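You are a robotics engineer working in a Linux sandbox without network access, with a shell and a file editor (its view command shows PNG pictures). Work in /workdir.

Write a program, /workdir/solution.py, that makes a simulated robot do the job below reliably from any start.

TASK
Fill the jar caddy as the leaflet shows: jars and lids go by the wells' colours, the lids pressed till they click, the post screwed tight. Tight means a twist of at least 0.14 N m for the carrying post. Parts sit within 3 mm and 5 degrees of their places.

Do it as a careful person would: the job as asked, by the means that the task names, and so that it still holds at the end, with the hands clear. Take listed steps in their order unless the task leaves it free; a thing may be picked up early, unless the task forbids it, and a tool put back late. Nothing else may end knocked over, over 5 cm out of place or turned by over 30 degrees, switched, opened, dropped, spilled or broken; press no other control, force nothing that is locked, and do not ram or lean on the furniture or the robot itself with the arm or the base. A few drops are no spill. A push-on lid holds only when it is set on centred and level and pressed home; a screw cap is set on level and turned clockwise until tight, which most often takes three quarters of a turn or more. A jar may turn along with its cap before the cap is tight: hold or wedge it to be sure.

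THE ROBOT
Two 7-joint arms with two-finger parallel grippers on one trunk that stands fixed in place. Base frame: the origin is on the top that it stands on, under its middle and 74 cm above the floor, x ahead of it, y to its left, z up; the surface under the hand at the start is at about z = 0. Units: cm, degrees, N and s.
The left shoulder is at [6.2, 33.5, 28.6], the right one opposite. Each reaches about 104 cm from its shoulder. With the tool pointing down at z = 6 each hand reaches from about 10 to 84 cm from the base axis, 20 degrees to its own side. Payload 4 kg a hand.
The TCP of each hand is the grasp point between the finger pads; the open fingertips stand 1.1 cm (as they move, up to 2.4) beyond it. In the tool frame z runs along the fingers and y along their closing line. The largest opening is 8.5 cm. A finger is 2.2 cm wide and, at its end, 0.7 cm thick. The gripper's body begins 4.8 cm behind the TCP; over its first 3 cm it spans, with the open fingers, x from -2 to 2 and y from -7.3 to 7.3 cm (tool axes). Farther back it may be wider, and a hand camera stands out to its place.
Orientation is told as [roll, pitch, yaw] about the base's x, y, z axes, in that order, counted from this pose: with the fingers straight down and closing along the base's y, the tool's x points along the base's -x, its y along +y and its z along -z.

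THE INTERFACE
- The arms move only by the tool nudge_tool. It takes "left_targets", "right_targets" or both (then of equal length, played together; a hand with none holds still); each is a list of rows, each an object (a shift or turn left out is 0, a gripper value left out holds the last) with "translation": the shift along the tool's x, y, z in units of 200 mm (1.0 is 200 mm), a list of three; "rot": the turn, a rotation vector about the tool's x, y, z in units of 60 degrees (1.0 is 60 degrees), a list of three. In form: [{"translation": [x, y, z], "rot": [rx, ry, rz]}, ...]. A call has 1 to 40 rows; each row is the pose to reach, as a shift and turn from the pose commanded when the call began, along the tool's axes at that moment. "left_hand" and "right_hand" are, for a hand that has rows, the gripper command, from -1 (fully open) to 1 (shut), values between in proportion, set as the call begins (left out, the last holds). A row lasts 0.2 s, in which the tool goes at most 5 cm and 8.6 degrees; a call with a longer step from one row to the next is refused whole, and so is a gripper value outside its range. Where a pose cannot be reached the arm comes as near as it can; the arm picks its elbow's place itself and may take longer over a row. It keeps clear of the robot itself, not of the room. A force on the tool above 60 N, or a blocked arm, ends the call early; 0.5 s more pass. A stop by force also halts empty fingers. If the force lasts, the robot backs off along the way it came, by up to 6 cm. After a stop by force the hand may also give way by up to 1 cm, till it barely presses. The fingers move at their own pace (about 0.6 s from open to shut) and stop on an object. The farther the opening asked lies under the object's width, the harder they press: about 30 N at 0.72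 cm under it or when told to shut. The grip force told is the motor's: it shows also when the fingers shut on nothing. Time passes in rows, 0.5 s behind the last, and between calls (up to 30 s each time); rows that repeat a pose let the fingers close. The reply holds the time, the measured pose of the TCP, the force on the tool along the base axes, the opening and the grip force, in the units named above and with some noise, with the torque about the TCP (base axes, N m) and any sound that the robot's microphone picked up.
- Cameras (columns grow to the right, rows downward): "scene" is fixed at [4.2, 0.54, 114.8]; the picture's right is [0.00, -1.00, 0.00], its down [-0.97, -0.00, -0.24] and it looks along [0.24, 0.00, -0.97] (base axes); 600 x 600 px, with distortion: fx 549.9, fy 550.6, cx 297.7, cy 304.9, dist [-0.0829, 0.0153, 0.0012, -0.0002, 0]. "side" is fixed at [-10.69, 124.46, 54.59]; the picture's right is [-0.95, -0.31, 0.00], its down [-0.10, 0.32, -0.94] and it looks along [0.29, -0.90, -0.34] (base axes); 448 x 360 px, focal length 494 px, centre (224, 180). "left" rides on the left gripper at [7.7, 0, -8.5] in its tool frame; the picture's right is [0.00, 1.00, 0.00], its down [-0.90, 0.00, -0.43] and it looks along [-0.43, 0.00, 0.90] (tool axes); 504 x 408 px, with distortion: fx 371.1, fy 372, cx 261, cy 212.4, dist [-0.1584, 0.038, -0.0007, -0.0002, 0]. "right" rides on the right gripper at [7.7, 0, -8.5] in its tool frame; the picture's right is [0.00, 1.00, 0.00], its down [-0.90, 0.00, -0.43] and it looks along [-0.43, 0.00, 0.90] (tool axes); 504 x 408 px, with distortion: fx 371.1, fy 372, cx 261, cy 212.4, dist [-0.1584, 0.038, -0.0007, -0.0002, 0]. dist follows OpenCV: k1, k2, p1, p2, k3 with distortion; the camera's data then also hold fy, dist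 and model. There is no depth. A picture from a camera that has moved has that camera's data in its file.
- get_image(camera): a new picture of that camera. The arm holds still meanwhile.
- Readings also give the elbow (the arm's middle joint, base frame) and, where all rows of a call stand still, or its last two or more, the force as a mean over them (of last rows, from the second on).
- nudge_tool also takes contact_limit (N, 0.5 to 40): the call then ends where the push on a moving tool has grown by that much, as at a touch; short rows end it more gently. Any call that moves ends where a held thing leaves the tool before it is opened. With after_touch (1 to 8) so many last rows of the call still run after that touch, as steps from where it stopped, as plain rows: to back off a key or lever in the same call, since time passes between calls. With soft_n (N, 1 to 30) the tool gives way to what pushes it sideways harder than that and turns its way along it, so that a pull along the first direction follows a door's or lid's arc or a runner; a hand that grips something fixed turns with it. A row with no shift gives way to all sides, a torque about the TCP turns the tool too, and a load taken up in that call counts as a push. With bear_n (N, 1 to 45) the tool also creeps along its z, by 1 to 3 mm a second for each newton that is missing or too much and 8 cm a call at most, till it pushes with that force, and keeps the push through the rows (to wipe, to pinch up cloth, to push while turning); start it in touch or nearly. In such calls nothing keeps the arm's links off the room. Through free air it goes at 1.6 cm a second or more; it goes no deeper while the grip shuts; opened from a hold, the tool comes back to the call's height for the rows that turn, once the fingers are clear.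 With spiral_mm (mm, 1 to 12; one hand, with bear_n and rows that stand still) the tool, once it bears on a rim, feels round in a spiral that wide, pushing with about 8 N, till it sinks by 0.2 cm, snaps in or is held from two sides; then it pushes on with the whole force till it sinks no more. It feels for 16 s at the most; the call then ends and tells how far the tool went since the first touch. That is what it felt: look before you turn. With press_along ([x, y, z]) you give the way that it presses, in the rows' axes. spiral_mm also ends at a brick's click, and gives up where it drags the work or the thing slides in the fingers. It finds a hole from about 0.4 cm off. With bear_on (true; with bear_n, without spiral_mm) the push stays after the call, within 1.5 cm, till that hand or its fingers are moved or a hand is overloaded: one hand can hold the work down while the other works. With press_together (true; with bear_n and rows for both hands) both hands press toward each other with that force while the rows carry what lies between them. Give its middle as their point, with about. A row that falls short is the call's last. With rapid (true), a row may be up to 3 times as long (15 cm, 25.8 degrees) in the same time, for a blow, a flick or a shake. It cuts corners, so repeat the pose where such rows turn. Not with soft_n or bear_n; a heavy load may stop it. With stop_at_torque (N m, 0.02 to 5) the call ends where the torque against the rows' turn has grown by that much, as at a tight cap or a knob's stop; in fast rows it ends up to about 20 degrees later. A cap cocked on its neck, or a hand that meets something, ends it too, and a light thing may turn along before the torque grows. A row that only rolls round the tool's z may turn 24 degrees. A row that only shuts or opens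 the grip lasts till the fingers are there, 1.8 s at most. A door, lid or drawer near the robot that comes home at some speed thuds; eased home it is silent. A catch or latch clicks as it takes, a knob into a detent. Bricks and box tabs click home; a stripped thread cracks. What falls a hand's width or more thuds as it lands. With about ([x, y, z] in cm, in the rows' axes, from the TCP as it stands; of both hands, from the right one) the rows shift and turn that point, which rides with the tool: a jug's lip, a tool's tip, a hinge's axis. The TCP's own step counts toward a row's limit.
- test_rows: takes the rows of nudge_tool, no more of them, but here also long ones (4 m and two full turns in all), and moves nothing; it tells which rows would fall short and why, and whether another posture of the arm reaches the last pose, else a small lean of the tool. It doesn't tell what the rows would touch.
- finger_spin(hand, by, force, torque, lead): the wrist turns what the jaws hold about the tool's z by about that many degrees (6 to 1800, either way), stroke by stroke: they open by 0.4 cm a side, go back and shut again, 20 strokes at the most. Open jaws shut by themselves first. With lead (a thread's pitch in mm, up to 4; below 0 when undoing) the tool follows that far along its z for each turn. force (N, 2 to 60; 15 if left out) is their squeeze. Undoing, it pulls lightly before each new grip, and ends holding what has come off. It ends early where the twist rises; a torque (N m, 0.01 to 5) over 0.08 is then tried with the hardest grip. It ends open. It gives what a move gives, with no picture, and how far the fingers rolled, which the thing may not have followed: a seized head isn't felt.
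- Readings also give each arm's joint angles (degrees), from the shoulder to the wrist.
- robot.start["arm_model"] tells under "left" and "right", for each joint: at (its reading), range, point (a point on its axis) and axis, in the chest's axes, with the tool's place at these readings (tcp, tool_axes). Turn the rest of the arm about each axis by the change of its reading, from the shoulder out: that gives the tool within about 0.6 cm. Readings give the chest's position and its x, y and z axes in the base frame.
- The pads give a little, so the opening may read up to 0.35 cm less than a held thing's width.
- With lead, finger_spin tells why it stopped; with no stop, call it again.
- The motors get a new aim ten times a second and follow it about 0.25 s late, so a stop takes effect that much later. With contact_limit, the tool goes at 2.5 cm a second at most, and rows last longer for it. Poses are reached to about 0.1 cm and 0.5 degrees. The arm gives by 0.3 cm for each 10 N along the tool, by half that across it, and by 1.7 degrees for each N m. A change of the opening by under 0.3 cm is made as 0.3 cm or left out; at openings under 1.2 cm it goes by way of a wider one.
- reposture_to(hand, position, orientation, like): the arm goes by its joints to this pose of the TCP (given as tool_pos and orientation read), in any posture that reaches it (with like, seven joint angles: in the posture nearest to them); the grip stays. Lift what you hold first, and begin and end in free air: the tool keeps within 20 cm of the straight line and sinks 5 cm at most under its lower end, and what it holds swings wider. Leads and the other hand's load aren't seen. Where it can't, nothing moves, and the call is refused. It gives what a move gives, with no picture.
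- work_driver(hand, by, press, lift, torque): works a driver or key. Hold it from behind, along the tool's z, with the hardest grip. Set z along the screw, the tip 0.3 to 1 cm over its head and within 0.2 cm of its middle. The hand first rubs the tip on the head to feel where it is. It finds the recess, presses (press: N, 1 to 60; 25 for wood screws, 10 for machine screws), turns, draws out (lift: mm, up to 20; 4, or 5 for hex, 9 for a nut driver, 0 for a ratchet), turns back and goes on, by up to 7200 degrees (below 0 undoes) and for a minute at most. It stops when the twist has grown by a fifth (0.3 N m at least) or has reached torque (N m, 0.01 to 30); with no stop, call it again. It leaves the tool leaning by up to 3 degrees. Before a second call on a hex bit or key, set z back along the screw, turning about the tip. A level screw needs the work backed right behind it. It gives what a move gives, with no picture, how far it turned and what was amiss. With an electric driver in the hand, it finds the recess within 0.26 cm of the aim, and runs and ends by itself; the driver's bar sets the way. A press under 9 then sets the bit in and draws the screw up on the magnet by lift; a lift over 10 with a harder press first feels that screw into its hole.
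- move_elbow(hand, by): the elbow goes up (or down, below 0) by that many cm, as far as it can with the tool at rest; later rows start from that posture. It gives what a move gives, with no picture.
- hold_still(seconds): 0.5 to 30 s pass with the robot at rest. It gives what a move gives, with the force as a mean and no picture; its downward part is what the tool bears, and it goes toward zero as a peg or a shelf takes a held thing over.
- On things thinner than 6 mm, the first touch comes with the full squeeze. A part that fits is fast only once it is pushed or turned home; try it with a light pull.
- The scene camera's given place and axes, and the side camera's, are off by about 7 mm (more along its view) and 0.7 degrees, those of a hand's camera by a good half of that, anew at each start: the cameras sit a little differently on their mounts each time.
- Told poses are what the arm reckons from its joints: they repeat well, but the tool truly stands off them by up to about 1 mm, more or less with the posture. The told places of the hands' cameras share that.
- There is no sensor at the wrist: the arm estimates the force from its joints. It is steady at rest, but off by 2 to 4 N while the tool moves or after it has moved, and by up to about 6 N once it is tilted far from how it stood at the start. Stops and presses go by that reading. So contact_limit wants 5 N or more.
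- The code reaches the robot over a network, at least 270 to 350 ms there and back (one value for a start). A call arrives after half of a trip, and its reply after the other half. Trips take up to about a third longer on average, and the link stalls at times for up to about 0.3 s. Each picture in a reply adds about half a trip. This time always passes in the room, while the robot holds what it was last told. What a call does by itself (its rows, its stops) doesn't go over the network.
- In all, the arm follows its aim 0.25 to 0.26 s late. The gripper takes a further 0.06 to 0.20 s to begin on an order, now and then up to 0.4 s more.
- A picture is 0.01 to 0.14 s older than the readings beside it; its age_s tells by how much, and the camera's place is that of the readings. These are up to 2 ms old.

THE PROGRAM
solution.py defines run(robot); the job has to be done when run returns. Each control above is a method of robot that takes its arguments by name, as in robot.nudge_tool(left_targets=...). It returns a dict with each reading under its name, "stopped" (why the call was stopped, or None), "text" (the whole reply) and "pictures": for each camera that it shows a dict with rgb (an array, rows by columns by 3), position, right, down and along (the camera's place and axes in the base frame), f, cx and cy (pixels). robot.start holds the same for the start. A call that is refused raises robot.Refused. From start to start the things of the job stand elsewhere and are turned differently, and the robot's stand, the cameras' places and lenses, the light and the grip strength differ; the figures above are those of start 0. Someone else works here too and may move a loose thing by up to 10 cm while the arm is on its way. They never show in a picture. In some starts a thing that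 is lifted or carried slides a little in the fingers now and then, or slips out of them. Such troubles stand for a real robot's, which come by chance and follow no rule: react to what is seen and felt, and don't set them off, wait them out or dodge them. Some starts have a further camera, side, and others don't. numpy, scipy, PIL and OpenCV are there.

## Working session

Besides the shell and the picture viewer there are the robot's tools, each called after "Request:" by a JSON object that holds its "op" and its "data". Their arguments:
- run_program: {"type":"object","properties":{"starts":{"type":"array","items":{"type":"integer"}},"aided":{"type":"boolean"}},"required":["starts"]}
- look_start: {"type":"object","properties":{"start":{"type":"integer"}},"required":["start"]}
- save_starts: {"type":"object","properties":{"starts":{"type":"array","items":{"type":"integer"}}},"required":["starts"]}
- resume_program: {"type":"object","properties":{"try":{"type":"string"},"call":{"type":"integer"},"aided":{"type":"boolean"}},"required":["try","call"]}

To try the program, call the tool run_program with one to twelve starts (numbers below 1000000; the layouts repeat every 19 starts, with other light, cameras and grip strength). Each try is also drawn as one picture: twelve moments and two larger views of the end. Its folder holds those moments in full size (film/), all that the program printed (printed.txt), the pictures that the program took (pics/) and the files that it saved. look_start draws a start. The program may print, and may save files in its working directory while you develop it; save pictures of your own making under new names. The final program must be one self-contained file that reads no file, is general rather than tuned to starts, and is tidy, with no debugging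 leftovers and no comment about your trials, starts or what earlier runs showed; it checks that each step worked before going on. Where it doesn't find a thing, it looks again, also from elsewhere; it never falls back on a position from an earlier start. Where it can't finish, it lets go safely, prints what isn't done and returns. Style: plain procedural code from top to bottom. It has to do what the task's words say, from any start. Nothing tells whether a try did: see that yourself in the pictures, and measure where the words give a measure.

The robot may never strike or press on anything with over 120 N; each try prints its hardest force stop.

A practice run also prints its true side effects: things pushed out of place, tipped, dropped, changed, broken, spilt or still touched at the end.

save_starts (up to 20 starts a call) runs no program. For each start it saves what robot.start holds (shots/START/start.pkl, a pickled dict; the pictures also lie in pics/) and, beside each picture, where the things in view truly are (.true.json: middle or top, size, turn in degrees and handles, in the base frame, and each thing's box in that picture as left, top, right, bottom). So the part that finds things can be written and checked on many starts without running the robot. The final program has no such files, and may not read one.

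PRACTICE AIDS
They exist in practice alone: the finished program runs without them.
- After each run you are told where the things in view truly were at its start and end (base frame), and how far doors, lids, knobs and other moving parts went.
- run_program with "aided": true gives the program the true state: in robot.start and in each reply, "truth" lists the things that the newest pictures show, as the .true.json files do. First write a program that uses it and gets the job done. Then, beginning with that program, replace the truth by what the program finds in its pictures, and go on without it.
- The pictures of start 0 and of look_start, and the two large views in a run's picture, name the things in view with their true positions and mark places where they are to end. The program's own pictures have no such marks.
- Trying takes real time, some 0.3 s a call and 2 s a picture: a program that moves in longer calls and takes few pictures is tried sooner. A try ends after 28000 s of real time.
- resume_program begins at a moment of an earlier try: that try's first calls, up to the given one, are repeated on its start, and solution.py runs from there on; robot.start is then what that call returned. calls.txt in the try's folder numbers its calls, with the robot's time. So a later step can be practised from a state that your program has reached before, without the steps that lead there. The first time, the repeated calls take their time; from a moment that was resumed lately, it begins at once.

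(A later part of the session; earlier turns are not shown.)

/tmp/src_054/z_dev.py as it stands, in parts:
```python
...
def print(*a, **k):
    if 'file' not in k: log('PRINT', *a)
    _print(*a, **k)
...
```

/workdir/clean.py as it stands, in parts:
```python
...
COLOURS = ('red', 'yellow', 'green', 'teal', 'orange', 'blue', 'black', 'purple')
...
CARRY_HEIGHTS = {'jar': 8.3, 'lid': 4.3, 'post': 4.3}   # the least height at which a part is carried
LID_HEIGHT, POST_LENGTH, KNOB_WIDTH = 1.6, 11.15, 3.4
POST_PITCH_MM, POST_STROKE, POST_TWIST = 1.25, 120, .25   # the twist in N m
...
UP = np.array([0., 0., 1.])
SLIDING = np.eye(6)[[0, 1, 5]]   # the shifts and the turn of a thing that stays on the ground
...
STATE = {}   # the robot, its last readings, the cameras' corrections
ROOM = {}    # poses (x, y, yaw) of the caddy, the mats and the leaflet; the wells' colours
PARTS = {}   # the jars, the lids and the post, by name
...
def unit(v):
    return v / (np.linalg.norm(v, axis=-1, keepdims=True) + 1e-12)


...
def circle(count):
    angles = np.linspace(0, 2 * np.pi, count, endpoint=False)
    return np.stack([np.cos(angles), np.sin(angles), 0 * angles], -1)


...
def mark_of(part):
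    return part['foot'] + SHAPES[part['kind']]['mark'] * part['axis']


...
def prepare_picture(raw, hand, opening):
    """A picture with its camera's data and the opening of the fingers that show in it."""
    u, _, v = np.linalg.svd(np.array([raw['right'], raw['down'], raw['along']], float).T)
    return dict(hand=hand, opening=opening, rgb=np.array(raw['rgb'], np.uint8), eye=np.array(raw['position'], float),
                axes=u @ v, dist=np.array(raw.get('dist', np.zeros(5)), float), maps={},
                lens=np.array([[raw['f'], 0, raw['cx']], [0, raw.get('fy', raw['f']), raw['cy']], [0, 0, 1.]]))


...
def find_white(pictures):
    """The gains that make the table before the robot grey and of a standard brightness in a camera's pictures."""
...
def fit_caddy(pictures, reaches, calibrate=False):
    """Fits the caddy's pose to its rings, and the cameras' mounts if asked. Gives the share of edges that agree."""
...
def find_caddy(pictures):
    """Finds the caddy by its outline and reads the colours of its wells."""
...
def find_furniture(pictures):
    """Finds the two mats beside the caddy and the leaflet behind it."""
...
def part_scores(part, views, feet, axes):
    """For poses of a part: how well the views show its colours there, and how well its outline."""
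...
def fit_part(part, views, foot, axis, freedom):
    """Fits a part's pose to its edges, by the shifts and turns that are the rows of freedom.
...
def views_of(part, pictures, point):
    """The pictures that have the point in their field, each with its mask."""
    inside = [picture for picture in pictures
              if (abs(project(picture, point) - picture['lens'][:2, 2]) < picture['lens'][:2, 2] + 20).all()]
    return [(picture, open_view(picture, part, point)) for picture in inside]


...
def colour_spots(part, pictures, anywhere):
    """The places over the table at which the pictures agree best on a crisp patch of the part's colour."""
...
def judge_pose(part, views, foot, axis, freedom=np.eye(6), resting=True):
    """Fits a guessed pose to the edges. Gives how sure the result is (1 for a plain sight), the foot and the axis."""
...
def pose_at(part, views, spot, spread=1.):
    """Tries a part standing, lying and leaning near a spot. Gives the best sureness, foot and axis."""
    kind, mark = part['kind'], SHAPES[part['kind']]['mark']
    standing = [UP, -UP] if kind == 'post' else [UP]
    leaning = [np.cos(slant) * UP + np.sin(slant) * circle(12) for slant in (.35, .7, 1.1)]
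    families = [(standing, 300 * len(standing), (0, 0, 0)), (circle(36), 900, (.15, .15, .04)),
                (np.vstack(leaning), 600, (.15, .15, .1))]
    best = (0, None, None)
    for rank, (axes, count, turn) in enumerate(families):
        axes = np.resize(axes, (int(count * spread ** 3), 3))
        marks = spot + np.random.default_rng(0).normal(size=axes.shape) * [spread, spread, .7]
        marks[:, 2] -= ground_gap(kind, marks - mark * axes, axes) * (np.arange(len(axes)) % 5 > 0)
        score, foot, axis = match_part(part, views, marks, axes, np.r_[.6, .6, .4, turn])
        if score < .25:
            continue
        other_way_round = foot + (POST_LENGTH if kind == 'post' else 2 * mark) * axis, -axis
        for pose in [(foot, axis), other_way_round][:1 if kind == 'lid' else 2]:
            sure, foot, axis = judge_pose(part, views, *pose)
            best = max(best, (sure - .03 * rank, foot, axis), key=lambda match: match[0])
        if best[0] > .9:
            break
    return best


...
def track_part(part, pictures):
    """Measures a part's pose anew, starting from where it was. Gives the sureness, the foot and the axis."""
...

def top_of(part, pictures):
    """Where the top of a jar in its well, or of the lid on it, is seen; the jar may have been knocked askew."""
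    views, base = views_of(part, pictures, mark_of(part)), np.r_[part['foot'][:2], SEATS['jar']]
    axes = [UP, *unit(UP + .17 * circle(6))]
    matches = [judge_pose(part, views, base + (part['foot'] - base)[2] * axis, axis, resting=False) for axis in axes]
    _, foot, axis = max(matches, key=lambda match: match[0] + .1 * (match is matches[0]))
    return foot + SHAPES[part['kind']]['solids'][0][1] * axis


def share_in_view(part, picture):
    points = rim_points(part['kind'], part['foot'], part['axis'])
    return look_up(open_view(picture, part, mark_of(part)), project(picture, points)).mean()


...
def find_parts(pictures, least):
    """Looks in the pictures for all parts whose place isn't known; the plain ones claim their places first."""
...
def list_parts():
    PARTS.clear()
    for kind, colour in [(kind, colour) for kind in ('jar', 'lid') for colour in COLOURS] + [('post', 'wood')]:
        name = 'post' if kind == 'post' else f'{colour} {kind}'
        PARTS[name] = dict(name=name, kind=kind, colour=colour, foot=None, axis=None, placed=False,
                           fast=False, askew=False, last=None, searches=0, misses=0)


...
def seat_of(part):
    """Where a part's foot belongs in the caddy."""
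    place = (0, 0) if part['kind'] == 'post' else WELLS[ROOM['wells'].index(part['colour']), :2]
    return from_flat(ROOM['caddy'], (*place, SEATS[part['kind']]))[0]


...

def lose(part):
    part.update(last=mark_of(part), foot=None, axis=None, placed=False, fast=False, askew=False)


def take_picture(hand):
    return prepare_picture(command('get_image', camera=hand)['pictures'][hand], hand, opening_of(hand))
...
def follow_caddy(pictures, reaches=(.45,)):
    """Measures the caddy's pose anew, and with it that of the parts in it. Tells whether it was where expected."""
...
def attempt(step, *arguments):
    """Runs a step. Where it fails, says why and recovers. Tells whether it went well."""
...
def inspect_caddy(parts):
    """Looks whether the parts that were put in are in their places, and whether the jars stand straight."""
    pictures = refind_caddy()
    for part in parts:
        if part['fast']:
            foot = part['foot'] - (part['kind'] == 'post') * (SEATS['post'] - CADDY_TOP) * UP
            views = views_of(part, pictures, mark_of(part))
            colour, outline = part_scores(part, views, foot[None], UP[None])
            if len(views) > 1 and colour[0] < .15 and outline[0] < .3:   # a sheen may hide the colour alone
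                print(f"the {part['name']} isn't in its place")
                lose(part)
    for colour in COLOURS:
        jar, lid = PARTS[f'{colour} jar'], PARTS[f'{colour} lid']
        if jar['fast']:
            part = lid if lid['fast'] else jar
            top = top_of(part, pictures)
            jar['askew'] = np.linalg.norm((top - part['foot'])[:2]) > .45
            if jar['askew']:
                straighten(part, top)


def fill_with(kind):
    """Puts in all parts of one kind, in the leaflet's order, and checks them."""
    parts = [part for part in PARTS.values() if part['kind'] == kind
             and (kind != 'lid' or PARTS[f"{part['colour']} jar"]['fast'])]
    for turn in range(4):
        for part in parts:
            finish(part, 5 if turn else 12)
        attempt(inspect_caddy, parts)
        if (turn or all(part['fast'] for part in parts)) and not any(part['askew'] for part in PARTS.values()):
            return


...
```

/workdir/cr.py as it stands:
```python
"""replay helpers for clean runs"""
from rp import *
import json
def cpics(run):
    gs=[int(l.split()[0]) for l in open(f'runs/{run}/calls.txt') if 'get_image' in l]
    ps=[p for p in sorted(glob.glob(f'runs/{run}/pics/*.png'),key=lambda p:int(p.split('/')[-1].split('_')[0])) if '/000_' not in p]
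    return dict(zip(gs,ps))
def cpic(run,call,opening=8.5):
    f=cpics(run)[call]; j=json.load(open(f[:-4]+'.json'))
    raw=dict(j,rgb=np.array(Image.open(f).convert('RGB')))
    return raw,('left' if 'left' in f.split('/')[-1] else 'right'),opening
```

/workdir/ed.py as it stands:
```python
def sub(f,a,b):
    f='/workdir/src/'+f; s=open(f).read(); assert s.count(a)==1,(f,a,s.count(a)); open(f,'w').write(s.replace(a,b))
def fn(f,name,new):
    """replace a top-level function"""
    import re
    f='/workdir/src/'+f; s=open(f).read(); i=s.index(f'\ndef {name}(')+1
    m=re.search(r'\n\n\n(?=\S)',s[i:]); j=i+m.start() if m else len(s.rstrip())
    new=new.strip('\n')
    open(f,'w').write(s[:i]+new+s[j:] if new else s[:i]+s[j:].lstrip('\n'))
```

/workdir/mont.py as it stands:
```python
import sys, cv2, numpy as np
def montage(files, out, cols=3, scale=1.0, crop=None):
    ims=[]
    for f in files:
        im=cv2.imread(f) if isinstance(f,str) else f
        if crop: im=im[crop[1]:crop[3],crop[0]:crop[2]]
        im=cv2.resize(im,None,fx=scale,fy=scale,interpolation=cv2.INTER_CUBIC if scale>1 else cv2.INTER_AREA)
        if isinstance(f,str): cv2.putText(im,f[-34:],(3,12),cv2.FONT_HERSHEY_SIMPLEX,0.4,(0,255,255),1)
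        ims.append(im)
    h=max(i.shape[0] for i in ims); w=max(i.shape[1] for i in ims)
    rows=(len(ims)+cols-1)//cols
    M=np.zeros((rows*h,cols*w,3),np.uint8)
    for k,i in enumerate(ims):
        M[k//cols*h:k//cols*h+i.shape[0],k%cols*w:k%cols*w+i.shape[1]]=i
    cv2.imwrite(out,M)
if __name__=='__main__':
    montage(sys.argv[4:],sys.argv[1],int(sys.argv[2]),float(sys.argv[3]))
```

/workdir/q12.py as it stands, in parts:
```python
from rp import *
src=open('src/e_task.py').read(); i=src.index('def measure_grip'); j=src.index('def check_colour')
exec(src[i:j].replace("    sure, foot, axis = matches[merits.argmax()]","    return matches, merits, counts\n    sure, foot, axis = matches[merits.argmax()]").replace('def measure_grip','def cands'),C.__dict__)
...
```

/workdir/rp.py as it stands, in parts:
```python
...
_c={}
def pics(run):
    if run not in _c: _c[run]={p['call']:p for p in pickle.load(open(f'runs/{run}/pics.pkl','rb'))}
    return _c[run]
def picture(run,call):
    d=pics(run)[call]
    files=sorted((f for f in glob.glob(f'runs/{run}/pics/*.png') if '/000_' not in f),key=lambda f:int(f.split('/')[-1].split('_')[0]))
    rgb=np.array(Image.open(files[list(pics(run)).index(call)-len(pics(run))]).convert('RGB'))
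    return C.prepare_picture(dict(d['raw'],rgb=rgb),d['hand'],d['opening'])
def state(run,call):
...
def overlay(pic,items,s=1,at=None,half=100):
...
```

```bash
cd /workdir; sed -n 120,291p src/c_plan.py
```

```text
    """The least clearance of the arm, the hand and its load as the joints go straight from posture to posture."""
    joints = np.vstack([np.linspace(a, b, 2 + int(abs(b - a)[:6].max() / 3 + abs(b - a)[6] / 12))
                        for a, b in zip(postures, postures[1:])])
    local = hand_points(round(opening_of(hand), 1))[::3]
    part = STATE['held']['part'] if holds(hand) else None
    if part:
        local = np.vstack([local, load_points()])
    positions, axes = arm_chain(hand, joints)[2:]
    points = (positions[:, None] + local @ np.swapaxes(axes, 1, 2)).reshape(-1, 3)
    over_mats = points[:, 2].min() - MAT_TOP - .5   # a swing may sag a little
    return min(room_distance(points, part).min(), over_mats, arm_clearance(hand, joints, points))


# ---------------------------------------------------------------- planning how to move a part

def grips_of(kind):
    """Ways to hold a part: its foot and axis in the tool's axes, with the axis leaning from the hand's by lean,
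    and the station at which the pads pinch it."""
    if kind == 'jar':
        table = [(lean, 3.6 + .3 * (0 < lean < 140), 0, 1, 4.2) for lean in (0, 12, 22, 35, 50, 62, 90, 130, 155, 180)]
    elif kind == 'lid':
        tip = finger_tip(4.5)
        table = [(0, .45, 0, tip, 4.5)]
        table += [(lean, .55, .18 / np.sin(np.radians(lean)) - 1.1, tip, 4.5) for lean in (12, 22, 34, 46, 58)]
        table += [(180 - lean, LID_HEIGHT - station, -x, z, width) for lean, station, x, z, width in table]
        table += [(90, .8, 0, 1.4, 4.5)]
    else:
        table = [(0, 10.05, 0, .65, KNOB_WIDTH), (-45, 4.7, 0, 1.9, 1.2), (-55, 5.3, 0, 1.9, 1.2),
                 (90, 6, 0, 1.8, 1.2), (90, 3.6, 0, 1.9, 1.2), (90, 10.05, 0, 1.4, KNOB_WIDTH), (135, 4.7, 0, 1.9, 1.2)]
    table += [(-lean, station, -x, z, width) for lean, station, x, z, width in table if 0 < lean < 180]
    grips = []
    for lean, station, x, z, width in table:
        axis = np.array([np.sin(np.radians(lean)), 0, -np.cos(np.radians(lean))])
        grips.append(dict(lean=lean, foot=np.array([x, 0, z]) - station * axis, axis=axis, width=width,
                          station=station))
    if kind != 'post':   # by its two ends
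        length = SHAPES[kind]['solids'][0][1]
        grips += [dict(lean=90, foot=np.array([0, -side * length / 2, finger_tip(length) + beyond]),
                       axis=np.array([0., side, 0]), width=length, station=length / 2)
                  for side in (-1, 1) for beyond in (-.5, .7)]
    return grips


def holding_pose(grip, foot, axis, like):
    """The tool's pose at which a part in this grip has this foot and axis, with the tool's axes nearest to like."""
    frame = frame_about(grip['axis'], (0, 1, 0))
    axes = frame_about(axis, like @ frame[:, 0]) @ frame.T
    return foot - axes @ grip['foot'], axes


def drawn_back(position, axes):
    """The place, back along the fingers, from which the hand looks at a part and goes for it."""
    return position - axes[:, 2] * max(9, (HOVER_HEIGHT - position[2]) / max(-axes[2, 2], .75))


def raised(position):
    return position + UP * max(7, HOVER_HEIGHT - position[2])


def grip_clearance(part, grip, position, axes, opening):
    """The least clearance as the open hand comes along its fingers and the shut one goes straight up."""
    shares = np.array([0, .07, .16, .3, .5, .75, 1])[:, None, None]
    coming = hand_points(opening) @ axes.T + position + shares * (drawn_back(position, axes) - position)
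    going = hand_points(grip['width']) @ axes.T + position + shares[::2] * (raised(position) - position)
    below = position + axes @ grip['foot'] - (SEATS['lid'] - SEATS['jar']) * UP
    under = [jar for jar in PARTS.values() if jar['placed'] and np.linalg.norm(jar['foot'] - below) < 1.3]
    return room_distance(np.vstack([*coming, *going]), part, *under).min()


def best_stance(part, hand, grip, foot, axis, slacks, margin):
    """The best turn of the hand round a part at this pose, and the fingers' opening; None if there is no room."""
    stances = []
    round_it = frame_about(axis, np.cross(UP, axis) + .01 * from_flat((0, 0, ROOM['caddy'][2]), (1, 0, 0))[0])
    for axes in frame_about(np.tile(axis, (24, 1)), circle(24) @ round_it.T) @ frame_about(grip['axis'], (0, 1, 0)).T:
        position, tilt = foot - axes @ grip['foot'], angle_between(axes[:, 2], -UP)
        if tilt > 66 or any(hand == name and np.linalg.norm(position - place) < 2.5 and np.trace(axes.T @ turn) > 2.7
                            for name, place, turn in STATE['shunned']):
            continue
        joints = [joints_for(hand, place, axes) for place in (position, drawn_back(position, axes), raised(position))]
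        if any(angles is None for angles in joints) or np.ptp(joints, axis=0)[4:].max() > 50:
            continue
        strain = np.maximum(abs(np.array(joints)) - JOINT_LIMITS + 14, 0).max() / 15 + max(70 - joints[0][3], 0) / 40
        strain += max(-HANDS[hand] * position[1] - 8, 0) / 25
        cost = (tilt / 50) ** 2 + strain + abs(joints[0][6] - joints_of(hand)[6]) / 500 + 3 * axes[2, 1] ** 2
        stances.append(dict(cost=cost, position=position, axes=axes, joints=joints))
    best = None
    for stance in sorted(stances, key=lambda stance: stance['cost']):
        if best and stance['cost'] >= best['cost']:
            break
        points = hand_points(grip['width']) @ stance['axes'].T + stance['position']
        if arm_clearance(hand, stance['joints'], points) < 1:
            continue
        for slack in slacks:
            opening = round(grip['width'] + slack, 1)
            room = grip_clearance(part, grip, stance['position'], stance['axes'], opening)
            cost = stance['cost'] + 3 * max(1.05 - room, 0) + (slacks[0] - slack)
            if room > margin and (not best or cost < best['cost']):
                best = dict(stance, cost=cost, opening=opening, room=room)
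            if room > 1.05 or room < -1:
                break
    return best


def seat_of(part):
    """Where a part's foot belongs in the caddy."""
    place = (0, 0) if part['kind'] == 'post' else WELLS[ROOM['wells'].index(part['colour']), :2]
    return from_flat(ROOM['caddy'], (*place, SEATS[part['kind']]))[0]


def is_on_stud(part):
    """Whether a part is the post and stands on the stud. It may have taken the thread, so it must not be lifted."""
    return part['kind'] == 'post' and part['axis'][2] > .97 and np.linalg.norm(part['foot'] - seat_of(part)) < 1.3


def lying_axes(kind):
    """Directions in which a part may lie; the post's knob is thicker than its foot."""
    return list(unit(circle(8) + .063 * (kind == 'post') * UP))


def free_places(part, axes):
    """Poses with one of the axes in which a part can rest on level ground, away from other things, the best first."""
    spots = np.meshgrid(np.arange(16, 52, 1.5), layout_middle() + np.arange(-51, 52, 1.5), 0)
    spots = np.stack(spots, -1).reshape(-1, 3)
    spots[:, 2] = ground_height(spots)
    length = SHAPES[part['kind']]['solids'][-1][1]
    from_shoulders = np.min([np.linalg.norm((spots - shoulder)[:, :2], axis=1) for shoulder in SHOULDERS.values()], 0)
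    merit = np.minimum(room_distance(spots + 3 * UP, part), 5 + length / 2) - .3 * np.maximum(29 - from_shoulders, 0)
    merit -= (.03 * np.linalg.norm(spots[:, :2] - ROOM['caddy'][:2], axis=1)
              + .02 * np.linalg.norm(spots - part['foot'], axis=1))
    for mat in ROOM['mats']:
        merit[abs(inside_by(mat, MAT_HALF, spots)) < max(3.5, length / 2 + .5)] -= 20
    merit[spots[:, 2] > MAT_TOP] -= 20
    places = []
    for _ in range(8):
        spot = spots[merit.argmax()]
        merit[np.linalg.norm(spots - spot, axis=1) < 8] -= 3
        for axis in axes:
            foot = spot - length / 2 * axis
            places.append((foot + UP * (spot[2] - rim_points(part['kind'], foot, axis)[:, 2].min()), axis))
    return places


def plan_move(part, foot, axis, stage, margin):
    """The best move of a part from a pose, or None. Stage 0 takes it to its seat; stages 1, 2 and 3 put it in the
    open, standing, lying and upside down, at a place from which a move of the stage before can go on."""
    kind = part['kind']
    grips = [grip for grip in grips_of(kind) if abs(grip['lean']) <= (35 if kind == 'jar' else 25, 70, 180, 180)[stage]]
    places = free_places(part, ([UP], lying_axes(kind), [-UP])[stage - 1]) if stage else [(seat_of(part), UP)]
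    places = [place for place in places if not stage or np.linalg.norm(place[0] - foot) > 3 or place[1] @ axis < .9]
    slacks = PICK_SLACKS if margin > 0 else TIGHT_SLACKS
    picks = [(hand, grip, best_stance(part, hand, grip, foot, axis, slacks, margin))
             for hand in HANDS for grip in grips]
    leads_on = cache(lambda k: not stage or plan_move(part, *places[k], stage - 1, .6))
    plans = []
    for hand, grip, pick in sorted((pick for pick in picks if pick[2]), key=lambda pick: pick[2]['cost']):
        for k, place in enumerate(places):
            put = best_stance(part, hand, grip, *place, PUT_SLACKS, margin)
            if put and leads_on(k):
                plans.append(dict(hand=hand, grip=grip, pick=pick, put=put, foot=place[0], axis=place[1],
                                  final=not stage))
                break
        if len(plans) > 3:
            break
    return min(plans, key=lambda plan: plan['pick']['cost'] + plan['put']['cost'], default=None)


def next_move(part, margin, first_stage=0):
    stages = range(first_stage, 1 if is_on_stud(part) else 4)
    plans = (plan_move(part, part['foot'], part['axis'], stage, margin) for stage in stages)
    return next(filter(None, plans), None)
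```

```bash
cd /workdir; cat >> cr.py <<'E'
def cp(run,call,opening=8.5): return C.prepare_picture(*cpic(run,call,opening))
def survey(run,parts=True):
    C.STATE.update(held=None,parked=set(),shunned=[],moved=[],mount={h:np.zeros(6) for h in C.HANDS},white={}); C.ROOM.clear(); C.list_parts()
    calls=list(cpics(run)); ps=[cp(run,c) for c in calls[:16]]; cal=[cp(run,c) for c in calls[16:24]]
    for h in C.HANDS: C.STATE['white'][h]=C.find_white([p for p in ps if p['hand']==h])
    central=[p for p in ps if abs(p['eye'][1])<20]
    assert C.find_caddy(central); C.find_furniture(ps)
    ok=C.fit_caddy(cal+central[::2],(.8,.6,.4,.25,.15,.15),calibrate=True); C.find_furniture(ps)
    if parts: C.find_parts(ps,.45)
    return ps,ok
def save(f): pickle.dump((C.STATE['mount'],C.STATE['white'],C.ROOM,C.PARTS),open(f,'wb'))
def load(f):
    m,w,R,P=pickle.load(open(f,'rb')); C.STATE.update(held=None,parked=set(),shunned=[],moved=[],mount=m,white=w); C.ROOM.clear(); C.ROOM.update(R); C.PARTS.clear(); C.PARTS.update(P)
E
cat > z6.py <<'E'
from cr import *
run='054_start104'
ps,ok=survey(run); print(ok,C.ROOM['caddy']); save('/tmp/s104.pkl')
for n,p in C.PARTS.items(): print(n,p['foot'],p['axis'])
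p=C.PARTS['purple jar']
def both(pics_,label):
    v=C.views_of(p,pics_,C.mark_of(p)); c=p['foot']+3*p['axis']
    for ax in (C.UP,-C.UP):
        f=np.r_[c[:2],3]-3*ax
        for fr in (C.SLIDING,np.eye(6)):
            ag,f2,a2=C.fit_part(p,v,f,ax,fr); print(label,len(v),ax[2],round(ag,2),C.part_scores(p,v,f2[None],a2[None])[:,0],round(C.judge_pose(p,v,f,ax,fr)[0],2),f2,a2)
both(ps,'survey'); q=cp(run,221,6.4); both([q],'close'); print(C.track_part(p,[q]))
v=C.views_of(p,ps,C.mark_of(p)); c=np.r_[p['foot'][:2],3]
ims=[overlay(x,[(p,c-3*ax,ax)],4,c,40) for ax in (C.UP,-C.UP) for x in [w[0] for w in v][:4]+[q]]
n=len(ims)//2
cv2.imwrite('v/a.png',np.vstack([np.hstack(ims[:n]),np.hstack(ims[n:])]))
E
time python z6.py
```

```text
0.9358974358974359 [ 33.67 -13.45  96.15]
red jar [38.41 10.95  0.8 ] [0. 0. 1.]
yellow jar [19.97 27.63  2.1 ] [-0.99 -0.13  0.  ]
green jar [45.72 20.39  0.8 ] [0. 0. 1.]
teal jar [39.61 29.33  0.8 ] [0. 0. 1.]
orange jar [20.24 12.27  2.1 ] [-0.99 -0.11  0.  ]
blue jar [36.63 19.08  0.8 ] [0. 0. 1.]
black jar [47.46  5.    0.8 ] [0. 0. 1.]
purple jar [10.87 17.74  6.64] [-0.31  0.06 -0.95]
red lid [ 19.4  -35.41   0.  ] [0. 0. 1.]
yellow lid [ 45.88 -42.16   0.8 ] [0. 0. 1.]
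green lid [ 24.82 -48.93   0.8 ] [0. 0. 1.]
teal lid [ 36.02 -53.28   0.8 ] [0. 0. 1.]
orange lid [ 36.91 -42.16   0.8 ] [0. 0. 1.]
blue lid [ 27.95 -42.14   0.8 ] [0. 0. 1.]
black lid [ 36.9  -33.65   0.8 ] [0. 0. 1.]
purple lid [ 45.61 -31.96   0.8 ] [0. 0. 1.]
post [ 52.59 -55.52   1.08] [-0.27  0.95  0.16]
survey 6 1.0 0.62 [0.71 0.43] 0.7 [ 9.88 18.03  0.  ] [0. 0. 1.]
survey 6 1.0 0.72 [0.71 0.43] 0.74 [ 9.38 17.92 -0.46] [0.06 0.04 1.  ]
survey 6 -1.0 0.55 [0.47 0.38] 0.5 [10.01 17.82  6.  ] [ 0.  0. -1.]
survey 6 -1.0 0.58 [0.48 0.42] 0.48 [10.1  17.77  5.66] [-0.09  0.04 -1.  ]
close 1 1.0 0.78 [0.73 0.38] 0.88 [ 9.88 18.2   0.  ] [0. 0. 1.]
close 1 1.0 0.75 [0.72 0.39] 0.85 [ 9.84 18.22  0.  ] [ 0.01 -0.    1.  ]
close 1 -1.0 0.57 [0.41 0.25] 0.48 [10.19 17.77  6.  ] [ 0.  0. -1.]
close 1 -1.0 0.56 [0.46 0.27] 0.49 [10.04 17.76  5.93] [ 0.01  0.07 -1.  ]
(np.float64(0.8293741925694592), array([ 9.46, 18.8 ,  6.  ]), array([ 0.,  0., -1.]))
real	0m53.559s
user	0m52.933s
sys	0m0.224s
```

View /workdir/v/a.png

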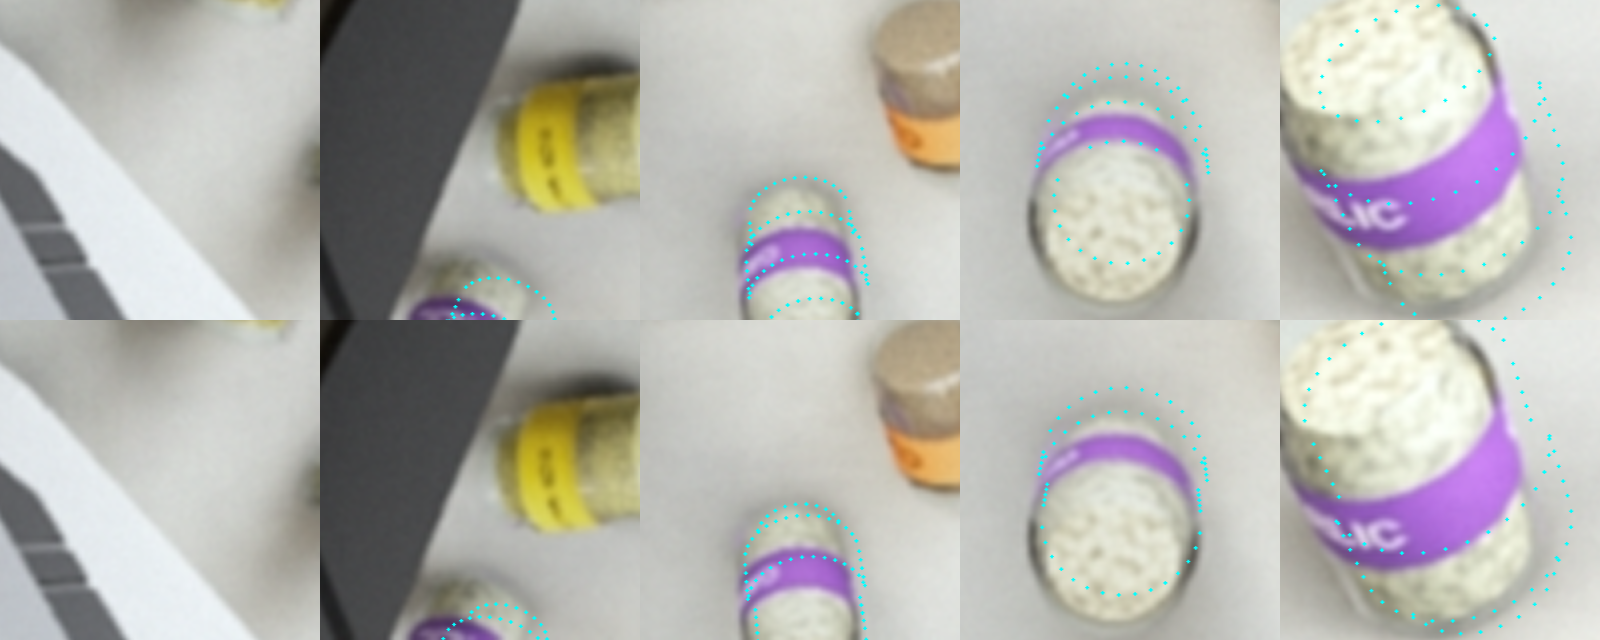

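```bash
cd /workdir; cat > z7.py <<'E'
from cr import *
run='054_start104'
load('/tmp/s104.pkl'); calls=list(cpics(run)); ps=[cp(run,c) for c in calls[:16]]
p=C.PARTS['purple jar']; keep=dict(p); p.update(foot=None,axis=None)
oj=C.judge_pose
def jp(*a,**k):
    r=oj(*a,**k); print('   judge',a[2],a[3],'->',round(r[0],2),r[1],r[2]); return r
C.judge_pose=jp
for spot in C.colour_spots(p,ps,False)[:3]:
    print(spot); C.pose_at(p,C.views_of(p,ps,spot),spot,1)
C.judge_pose=oj
for n,q in C.PARTS.items():
    if q['kind']=='jar': q.update(foot=C.seat_of(q),axis=C.UP,placed=True,fast=True)
ins=[cp(run,c) for c in (268,270,272)]; print(C.follow_caddy(ins))
for n,q in C.PARTS.items():
    if q['kind']=='jar':
        v=C.views_of(q,ins,C.mark_of(q))
        print(n,[round(C.judge_pose(q,v,f,a,.3*C.SLIDING,resting=False)[0],2) for f,a in ((q['foot'],C.UP),(q['foot']+6*C.UP,-C.UP))])
E
python z7.py > /tmp/o0 &
cat > z8.py <<'E'
from rp import *
import rp
runs=sorted(x.split('/')[1] for x in glob.glob('runs/*/pics.pkl') if int(x.split('/')[1][:3])>=34)
D={}
for run in runs:
    log=open(f'runs/{run}/log.txt').read(); calls=list(pics(run))
    for c in [int(l.split()[0]) for l in log.splitlines() if 'inspected' in l][:1]:
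        cs=[k for k in calls if k<=c][-3:]
        if len(cs)<3 or cs[-1]-cs[0]>12: continue
        pic,d=state(run,cs[-1])
        if any(p['fast'] for p in C.PARTS.values() if p['kind']!='jar'): continue
        ps=[picture(run,k) for k in cs]; C.follow_caddy(ps)
        for n,q in C.PARTS.items():
            if q['kind']=='jar' and q['fast']:
                v=C.views_of(q,ps,C.mark_of(q))
                D.setdefault(n,[]).append([C.judge_pose(q,v,f,a,.3*C.SLIDING,resting=False)[0] for f,a in ((q['foot'],C.UP),(q['foot']+6*C.UP,-C.UP))])
    rp._c.clear()
for n,r in D.items():
    r=np.array(r); print(n,len(r),'up min/med',r[:,0].min().round(2),np.median(r[:,0]).round(2),'flip med/max',np.median(r[:,1]).round(2),r[:,1].max().round(2),'least gap',(r[:,0]-r[:,1]).min().round(2))
E
python z8.py > /tmp/o1; wait; cat /tmp/o0 /tmp/o1
```

```text
[10.   18.28  2.2 ]
   judge [ 9.77 18.05 -0.11] [0. 0. 1.] -> 0.71 [ 9.38 17.92 -0.37] [0.07 0.04 1.  ]
   judge [ 9.77 18.05  6.69] [-0. -0. -1.] -> 0.73 [10.32 18.08  6.72] [-0.19 -0.02 -0.98]
   judge [10.78 17.35  3.09] [-0.85  0.48 -0.19] -> 0.36 [10.84 17.54  2.93] [-0.9   0.41 -0.17]
   judge [ 4.98 20.63  1.77] [ 0.85 -0.48  0.19] -> 0.29 [ 4.93 20.69  1.81] [ 0.84 -0.49  0.23]
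   judge [ 9.39 18.06  0.29] [ 0.16 -0.01  0.99] -> 0.79 [ 9.36 17.89 -0.16] [0.1  0.04 0.99]
   judge [10.49 18.02  7.  ] [-0.16  0.01 -0.99] -> 0.87 [10.87 17.74  6.64] [-0.31  0.06 -0.95]
[13.   17.28  6.6 ]
   judge [ 9.79 18.08 -0.11] [0. 0. 1.] -> 0.71 [ 9.36 17.93 -0.34] [0.08 0.04 1.  ]
   judge [ 9.79 18.08  6.69] [-0. -0. -1.] -> 0.76 [10.29 18.08  6.7 ] [-0.18 -0.02 -0.98]
   judge [ 7.72 18.43  2.34] [ 1.   -0.08 -0.04] -> 0.41 [ 7.64 18.24  2.55] [ 1.   -0.03 -0.07]
   judge [14.49 17.86  2.06] [-1.    0.08  0.04] -> 0.32 [14.45 17.82  2.26] [-0.99  0.1  -0.03]
   judge [ 8.67 18.48  0.61] [ 0.36 -0.09  0.93] -> 0.73 [ 9.   18.14  1.27] [ 0.38 -0.05  0.92]
   judge [11.14 17.87  6.92] [-0.36  0.09 -0.93] -> 0.84 [10.83 17.76  6.56] [-0.33  0.06 -0.94]
[11.   15.28  4.2 ]
   judge [ 9.81 18.08 -0.1 ] [0. 0. 1.] -> 0.71 [ 9.37 17.92 -0.33] [0.08 0.04 1.  ]
   judge [ 9.81 18.08  6.7 ] [-0. -0. -1.] -> 0.77 [10.29 18.07  6.68] [-0.18 -0.02 -0.98]
   judge [ 9.59 20.64  2.58] [-0.1  -0.99 -0.09] -> 0.37 [ 9.3  20.56  2.64] [-0.06 -0.99 -0.1 ]
   judge [ 8.92 13.9   1.96] [0.1  0.99 0.09] -> 0.31 [ 9.1  14.    2.12] [0.09 0.98 0.15]
   judge [ 9.44 18.02  0.11] [0.13 0.02 0.99] -> 0.77 [ 9.35 17.88 -0.16] [0.1  0.04 0.99]
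   judge [10.34 18.13  6.85] [-0.13 -0.02 -0.99] -> 0.72 [10.39 18.19  6.73] [-0.2  -0.05 -0.98]
True
red jar [np.float64(1.08), np.float64(0.67)]
yellow jar [np.float64(1.0), np.float64(0.69)]
green jar [np.float64(0.94), np.float64(0.71)]
teal jar [np.float64(0.81), np.float64(0.65)]
orange jar [np.float64(0.94), np.float64(0.78)]
blue jar [np.float64(0.87), np.float64(0.58)]
black jar [np.float64(1.0), np.float64(0.8)]
purple jar [np.float64(0.55), np.float64(0.75)]
red jar 13 up min/med 0.77 0.94 flip med/max 0.68 0.81 least gap 0.06
yellow jar 13 up min/med 0.82 0.94 flip med/max 0.68 0.78 least gap 0.17
green jar 13 up min/med 0.76 0.87 flip med/max 0.71 0.78 least gap 0.06
teal jar 13 up min/med 0.69 0.82 flip med/max 0.55 0.67 least gap 0.16
orange jar 13 up min/med 0.83 0.98 flip med/max 0.67 0.76 least gap 0.16
blue jar 13 up min/med 0.78 0.84 flip med/max 0.59 0.66 least gap 0.15
black jar 13 up min/med 0.83 0.92 flip med/max 0.68 0.84 least gap 0.12
purple jar 13 up min/med 0.73 0.85 flip med/max 0.62 0.69 least gap 0.16
```

```bash
cd /workdir; python - <<'E'
from ed import *
sub('b_vision.py',"""            best = max(best, (sure - .03 * rank, foot, axis), key=lambda match: match[0])
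""","""            unlikely = .03 * rank + .15 * (kind == 'jar' and axis[2] < -.5)   # a jar's ends look much alike
            best = max(best, (sure - unlikely, foot, axis), key=lambda match: match[0])
""")
sub('b_vision.py',"def share_in_view(",'''def on_its_head(jar, pictures):
    """Whether a jar in its well fits the pictures better upside down."""
    views = views_of(jar, pictures, mark_of(jar))
    upright, turned = (judge_pose(jar, views, foot, axis, .3 * SLIDING, resting=False)[0]
                       for foot, axis in ((jar['foot'], UP), (jar['foot'] + JAR_HEIGHT * UP, -UP)))
    return len(views) > 1 and turned > max(upright + .08, .6)


def share_in_view(''')
sub('a_base.py',"LID_HEIGHT, POST_LENGTH, KNOB_WIDTH = 1.6, 11.15, 3.4","JAR_HEIGHT, LID_HEIGHT, POST_LENGTH, KNOB_WIDTH = 6, 1.6, 11.15, 3.4")
sub('e_task.py',"""        if jar['fast']:
            part = lid if""","""        if jar['fast'] and not lid['fast'] and on_its_head(jar, pictures):
            print(f"the {jar['name']} stands on its head")
            jar.update(foot=jar['foot'] + JAR_HEIGHT * UP, axis=-UP, placed=False, fast=False, askew=False)
        elif jar['fast']:
            part = lid if""")
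sub('e_task.py',"and whether the jars stand straight.","and whether the jars stand upright and straight.")
E
python build.py; awk 'length>120' clean.py; grep -H "TOP" runs/*/log.txt | cut -c1-170 | head -30; cat resume.py; ls runs | head -150 | tr '\n' ' ' | cut -c1-1500
```

```text
runs/020_start2/log.txt:14 2261.0   TOP blue lid [-0.81 -0.76  1.84] err [ 0.83  0.73 -0.25] tilt 0/11
runs/020_start2/log.txt:20 2279.8   TOP black lid [-0.35 -0.72  1.84] err [ 0.41  0.63 -0.25] tilt 0/8
runs/041_start26/log.txt:1393 3999.1   TOP yellow lid [ 0.61 -0.23  1.71] err [-0.52  0.27 -0.15] tilt 0/5
runs/041_start26/log.txt:1400 4015.7   TOP blue lid [-0.45 -0.08  1.69] err [ 0.39  0.16 -0.05] tilt 0/4
runs/041_start26/log.txt:1870 5348.1   TOP yellow lid [ 0.62 -0.31  1.75] err [-0.5   0.26 -0.05] tilt 0/5
runs/041_start26/log.txt:1877 5364.9   TOP blue lid [-0.45 -0.08  1.65] err [ 0.4   0.16 -0.05] tilt 0/4
runs/041_start26/log.txt:2347 6700.0   TOP yellow lid [ 0.6  -0.29  1.73] err [-0.48  0.27 -0.05] tilt 0/5
runs/041_start26/log.txt:2354 6716.6   TOP blue lid [-0.43 -0.08  1.68] err [ 0.42  0.17 -0.05] tilt 0/4
runs/041_start26/log.txt:2817 8043.2   TOP yellow lid [ 0.63 -0.3   1.74] err [-0.45  0.26 -0.05] tilt 0/5
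runs/041_start26/log.txt:2824 8060.1   TOP blue lid [-0.45 -0.07  1.69] err [ 0.36  0.15 -0.05] tilt 0/4
runs/051_start79/log.txt:468 1253.3   TOP green lid [-0.06  0.27  1.89] err [-0.1   0.06  0.05] tilt 0/0
"""resume.py RUN CALL [extra hooks]: builds a solution.py that goes on from a logged picture"""
import sys,pickle,base64,subprocess
run,call=sys.argv[1],int(sys.argv[2])
subprocess.run(['python','build.py','z_dev.py']+sys.argv[3:])
d=[p for p in pickle.load(open(f'runs/{run}/pics.pkl','rb')) if p['call']==call][0]
blob=base64.b64encode(pickle.dumps({k:d[k] for k in ('PARTS','ROOM','mount','white','held')})).decode()
open('solution.py','a').write(f'''

def survey():
    import base64
    d=pickle.loads(base64.b64decode('{blob}'))
    PARTS.clear(); PARTS.update(d['PARTS']); ROOM.update(d['ROOM']); STATE.update(mount=d['mount'],white=d['white'])
    for p in PARTS.values(): p.setdefault('askew',False); p.update(searches=0,misses=0)
    STATE['readings'].update(STATE['robot'].hold_still(seconds=.5))
    if d['held']:
        STATE['held']=dict(d['held'],part=PARTS[d['held']['part']['name']])
        g=STATE['held']['grip']; g.setdefault('station',min((x for x in grips_of(STATE['held']['part']['kind']) if x['lean']==g['lean']),key=lambda x:np.linalg.norm(x['foot']-g['foot']))['station'])
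        recover()
''')
002_start0 003_start0 004_start0 005_start0 006_start0 007_start0 008_start0 009_start0 010_start0 011_start19 011_start29 012_start20 012_start21 012_start22 012_start23 012_start24 012_start25 012_start26 012_start27 012_start28 012_start30 013_start31 013_start32 013_start33 013_start34 013_start35 013_start36 013_start37 013_start38 013_start48 014_start0 014_start33 015_start1 015_start2 015_start3 015_start4 015_start5 015_start6 016_start20 016_start21 016_start26 016_start30 016_start4 016_start6 017_start39 017_start40 018_start0 019_start4 020_start2 021_start41 021_start42 021_start43 021_start44 021_start45 021_start46 022_start47 022_start49 022_start50 022_start51 022_start52 022_start53 023_start54 023_start55 023_start56 023_start57 023_start58 023_start59 023_start67 024_start1003 024_start150006 024_start20417 024_start277781 024_start33333 024_start48120 024_start51977 024_start640215 024_start71108 024_start802349 024_start91234 024_start999001 025_start150006 025_start20417 025_start33333 025_start48120 025_start60 025_start61 025_start62 025_start63 025_start64 025_start65 025_start71108 025_start91234 026_start20417 027_start20417 028_start20417 029_start20417 030_start20417 031_start20417 032_start65 033_start66 033_start68 033_start69 033_start70 033_start71 033_start72 033_start73 033_start74 033_start75 033_start76 034_start69 035_start69 036_start69 037_start69 038_start69 039_start69 040_start20417 041_start22 041_start23 041_start24 041_start25 0
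```

```bash
cd /workdir; python - <<'E'
from ed import *
sub('e_task.py',"""        if jar['fast'] and not lid['fast'] and on_its_head(jar, pictures):
            print(f"the {jar['name']} stands on its head")
            jar.update(foot=jar['foot'] + JAR_HEIGHT * UP, axis=-UP, placed=False, fast=False, askew=False)
        elif jar['fast']:
""","""        if jar['fast']:
""")
sub('e_task.py',"""                lose(part)
    for colour in COLOURS:""","""                lose(part)
            elif part['kind'] == 'jar' and on_its_head(part, pictures):
                print(f"the {part['name']} stands on its head")
                part.update(foot=foot + JAR_HEIGHT * UP, axis=-UP, placed=False, fast=False, askew=False)
    for colour in COLOURS:""")
sub('e_task.py',"""        attempt(inspect_caddy, parts)
        if (turn or all(part['fast'] for part in parts)) and not any(part['askew'] for part in PARTS.values()):
""","""        expected = [part for part in parts if part['fast'] or not turn]
        attempt(inspect_caddy, parts)
        if all(part['fast'] for part in expected) and not any(part['askew'] for part in PARTS.values()):
""")
E
python build.py; awk 'length>120' clean.py
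cat > z8.py <<'E'
from rp import *
import rp
runs=sorted(x.split('/')[1] for x in glob.glob('runs/*/pics.pkl') if int(x.split('/')[1][:3])>=34)
n=0; bad=[]; rng=np.random.default_rng(1)
for run in runs:
    log=open(f'runs/{run}/log.txt').read(); calls=list(pics(run))
    for c in [int(l.split()[0]) for l in log.splitlines() if 'inspected' in l][:1]:
        cs=[k for k in calls if k<=c][-3:]
        if len(cs)<3 or cs[-1]-cs[0]>12: continue
        pic,d=state(run,cs[-1])
        if any(p['fast'] for p in C.PARTS.values() if p['kind']!='jar'): continue
        ps=[picture(run,k) for k in cs]; C.follow_caddy(ps)
        for name,q in C.PARTS.items():
            if q['kind']=='jar' and q['fast']:
                f=q['foot']
                for r in (0,.4,.7):
                    q['foot']=f+r*C.circle(12)[rng.integers(12)]; n+=1
                    if C.on_its_head(q,ps): bad.append((run,name,r))
                q['foot']=f
    rp._c.clear()
print(n,bad)
E
python z8.py > /tmp/o1 &
cat > z9.py <<'E'
from cr import *
import base64,subprocess
run='054_start104'
ps,ok=survey(run); print('survey',C.PARTS['purple jar']['foot'],C.PARTS['purple jar']['axis'])
q=cp(run,221,6.4); print('close',C.track_part(C.PARTS['purple jar'],[q]))
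for n,q in C.PARTS.items():
    if q['kind']=='jar': q.update(foot=C.seat_of(q),axis=C.UP,placed=True,fast=True)
ins=[cp(run,c) for c in (268,270,272)]; C.follow_caddy(ins)
print([n for n,q in C.PARTS.items() if q['kind']=='jar' and C.on_its_head(q,ins)])
d=dict(PARTS=C.PARTS,ROOM=C.ROOM,mount=C.STATE['mount'],white=C.STATE['white'])
open('/tmp/hook104.py','w').write(f'''

def survey():
    import base64,pickle
    d=pickle.loads(base64.b64decode('{base64.b64encode(pickle.dumps(d)).decode()}'))
    PARTS.clear(); PARTS.update(d['PARTS']); ROOM.update(d['ROOM']); STATE.update(mount=d['mount'],white=d['white'])
    STATE['readings'].update(STATE['robot'].hold_still(seconds=.5))
''')
E
python z9.py; wait; cat /tmp/o1; sed -n 262,269p runs/054_start104/calls.txt
```

```text
survey [ 9.75 18.01  0.  ] [0. 0. 1.]
close (np.float64(0.871218890121193), array([ 9.88, 18.2 ,  0.  ]), array([0., 0., 1.]))
['purple jar']
312 [('041_start22', 'red jar', 0.7), ('041_start23', 'orange jar', 0.7), ('041_start24', 'yellow jar', 0.7), ('041_start24', 'orange jar', 0.7), ('041_start24', 'blue jar', 0.7), ('041_start25', 'green jar', 0.7), ('041_start25', 'black jar', 0.7), ('041_start26', 'red jar', 0.7), ('041_start26', 'blue jar', 0.7), ('041_start29', 'black jar', 0.7), ('051_start79', 'yellow jar', 0.7), ('051_start79', 'green jar', 0.7), ('051_start79', 'black jar', 0.7), ('051_start80', 'orange jar', 0.7), ('051_start83', 'red jar', 0.7), ('051_start86', 'black jar', 0.7), ('051_start88', 'green jar', 0.7), ('051_start88', 'black jar', 0.7)]
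262 660.4 s nudge_tool
263 666.2 s nudge_tool
264 668.2 s nudge_tool
265 669.9 s nudge_tool
266 672.0 s nudge_tool
267 674.5 s reposture_to
268 674.9 s get_image
269 686.0 s reposture_to
```

```bash
cd /workdir; cat > z10.py <<'E'
from cr import *
import rp
def sc(q,ps):
    v=C.views_of(q,ps,C.mark_of(q)); f=q['foot']
    axes=[C.UP,*C.unit(C.UP+.17*C.circle(6))]
    free=[C.judge_pose(q,v,f,a,resting=False) for a in axes]
    con=[C.judge_pose(q,v,f,a,.3*C.SLIDING,resting=False)[0] for a in axes]
    b=max(free,key=lambda m:m[0])
    return np.array([b[0],b[1][2],max(con),C.judge_pose(q,v,f+6*C.UP,-C.UP,resting=False)[0],C.judge_pose(q,v,f+6*C.UP,-C.UP,.3*C.SLIDING,resting=False)[0]])
if sys.argv[1]=='0':
    run='054_start104'; load('/tmp/s104.pkl')
    for n,q in C.PARTS.items():
        if q['kind']=='jar': q.update(foot=C.seat_of(q),axis=C.UP,placed=True,fast=True)
    ins=[cp(run,c) for c in (268,270,272)]; C.follow_caddy(ins)
    for n,q in C.PARTS.items():
        if q['kind']=='jar': print(n,sc(q,ins),C.top_of(q,ins)-q['foot'])
runs=['041_start22','041_start24','041_start25','041_start26','051_start79','051_start88'][int(sys.argv[1])::2]
rng=np.random.default_rng(1); R={}
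for run in runs:
    log=open(f'runs/{run}/log.txt').read(); calls=list(pics(run))
    c=[int(l.split()[0]) for l in log.splitlines() if 'inspected' in l][0]
    cs=[k for k in calls if k<=c][-3:]
    pic,d=state(run,cs[-1]); ps=[picture(run,k) for k in cs]; C.follow_caddy(ps)
    for name,q in C.PARTS.items():
        if q['kind']=='jar' and q['fast']:
            f=q['foot']
            for r in (0,.7):
                q['foot']=f+r*C.circle(12)[rng.integers(12)]; R.setdefault(r,[]).append(sc(q,ps))
            q['foot']=f
for r,v in R.items():
    v=np.array(v); print(r,'flipfree-upfree max',(v[:,3]-v[:,0]).max().round(2),'flipcon-upfree max',(v[:,4]-v[:,0]).max().round(2),'flipcon-upcon max',(v[:,4]-v[:,2]).max().round(2),'z',v[:,1].min().round(2),v[:,1].max().round(2))
E
(python z10.py 0 > /tmp/o0 & python z10.py 1 > /tmp/o1; wait); cat /tmp/o0 /tmp/o1
```

```text
red jar [1.07 1.27 1.08 0.8  0.67] [-0.09  0.04  5.97]
yellow jar [1.02 1.23 1.   0.93 0.69] [-0.03  0.07  5.93]
green jar [0.99 1.21 0.94 0.8  0.71] [-0.1   0.09  5.91]
teal jar [0.83 1.24 0.81 0.7  0.65] [-0.13  0.08  5.93]
orange jar [0.98 1.24 0.94 0.78 0.78] [0.01 0.06 5.94]
blue jar [0.85 1.18 0.87 0.76 0.58] [-0.1   0.02  5.88]
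black jar [0.96 1.24 1.   0.79 0.8 ] [-0.04 -0.    5.94]
purple jar [0.73 0.83 0.55 0.75 0.75] [-0.24  0.13  5.52]
0 flipfree-upfree max -0.0 flipcon-upfree max -0.1 flipcon-upcon max -0.09 z 1.26 1.45
0.7 flipfree-upfree max -0.01 flipcon-upfree max -0.08 flipcon-upcon max 0.03 z 1.25 1.44
0 flipfree-upfree max -0.0 flipcon-upfree max -0.08 flipcon-upcon max -0.06 z 1.17 1.33
0.7 flipfree-upfree max -0.05 flipcon-upfree max -0.2 flipcon-upcon max -0.13 z 1.17 1.41
```

```bash
cd /workdir; python - <<'E'
from ed import *
fn('b_vision.py','on_its_head','''
def on_its_head(jar, pictures):
    """Whether a jar in its well fits the pictures better upside down than upright or askew."""
    views = views_of(jar, pictures, mark_of(jar))
    poses = [(jar['foot'] + JAR_HEIGHT * UP, -UP)] + [(jar['foot'], axis) for axis in axes_in_well()]
    turned, *upright = (judge_pose(jar, views, *pose, .3 * SLIDING, resting=False)[0] for pose in poses)
    return len(views) > 1 and turned > max(max(upright) + .08, .6)
''')
sub('b_vision.py',"def top_of(",'''def axes_in_well():
    """How a jar may stand in its well: straight, or askew to one side."""
    return [UP, *unit(UP + .17 * circle(6))]


def top_of(''')
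sub('b_vision.py',"""    axes = [UP, *unit(UP + .17 * circle(6))]
    matches = [judge_pose(part, views, base + (part['foot'] - base)[2] * axis, axis, resting=False) for axis in axes]
""","""    matches = [judge_pose(part, views, base + (part['foot'] - base)[2] * axis, axis, resting=False)
               for axis in axes_in_well()]
""")
E
python build.py z_dev.py; cat /tmp/hook104.py >> solution.py; awk 'length>120' clean.py; python -c "import clean"; (timeout 500 python z8.py > /tmp/o1 &)
```

```text
(no output)
```

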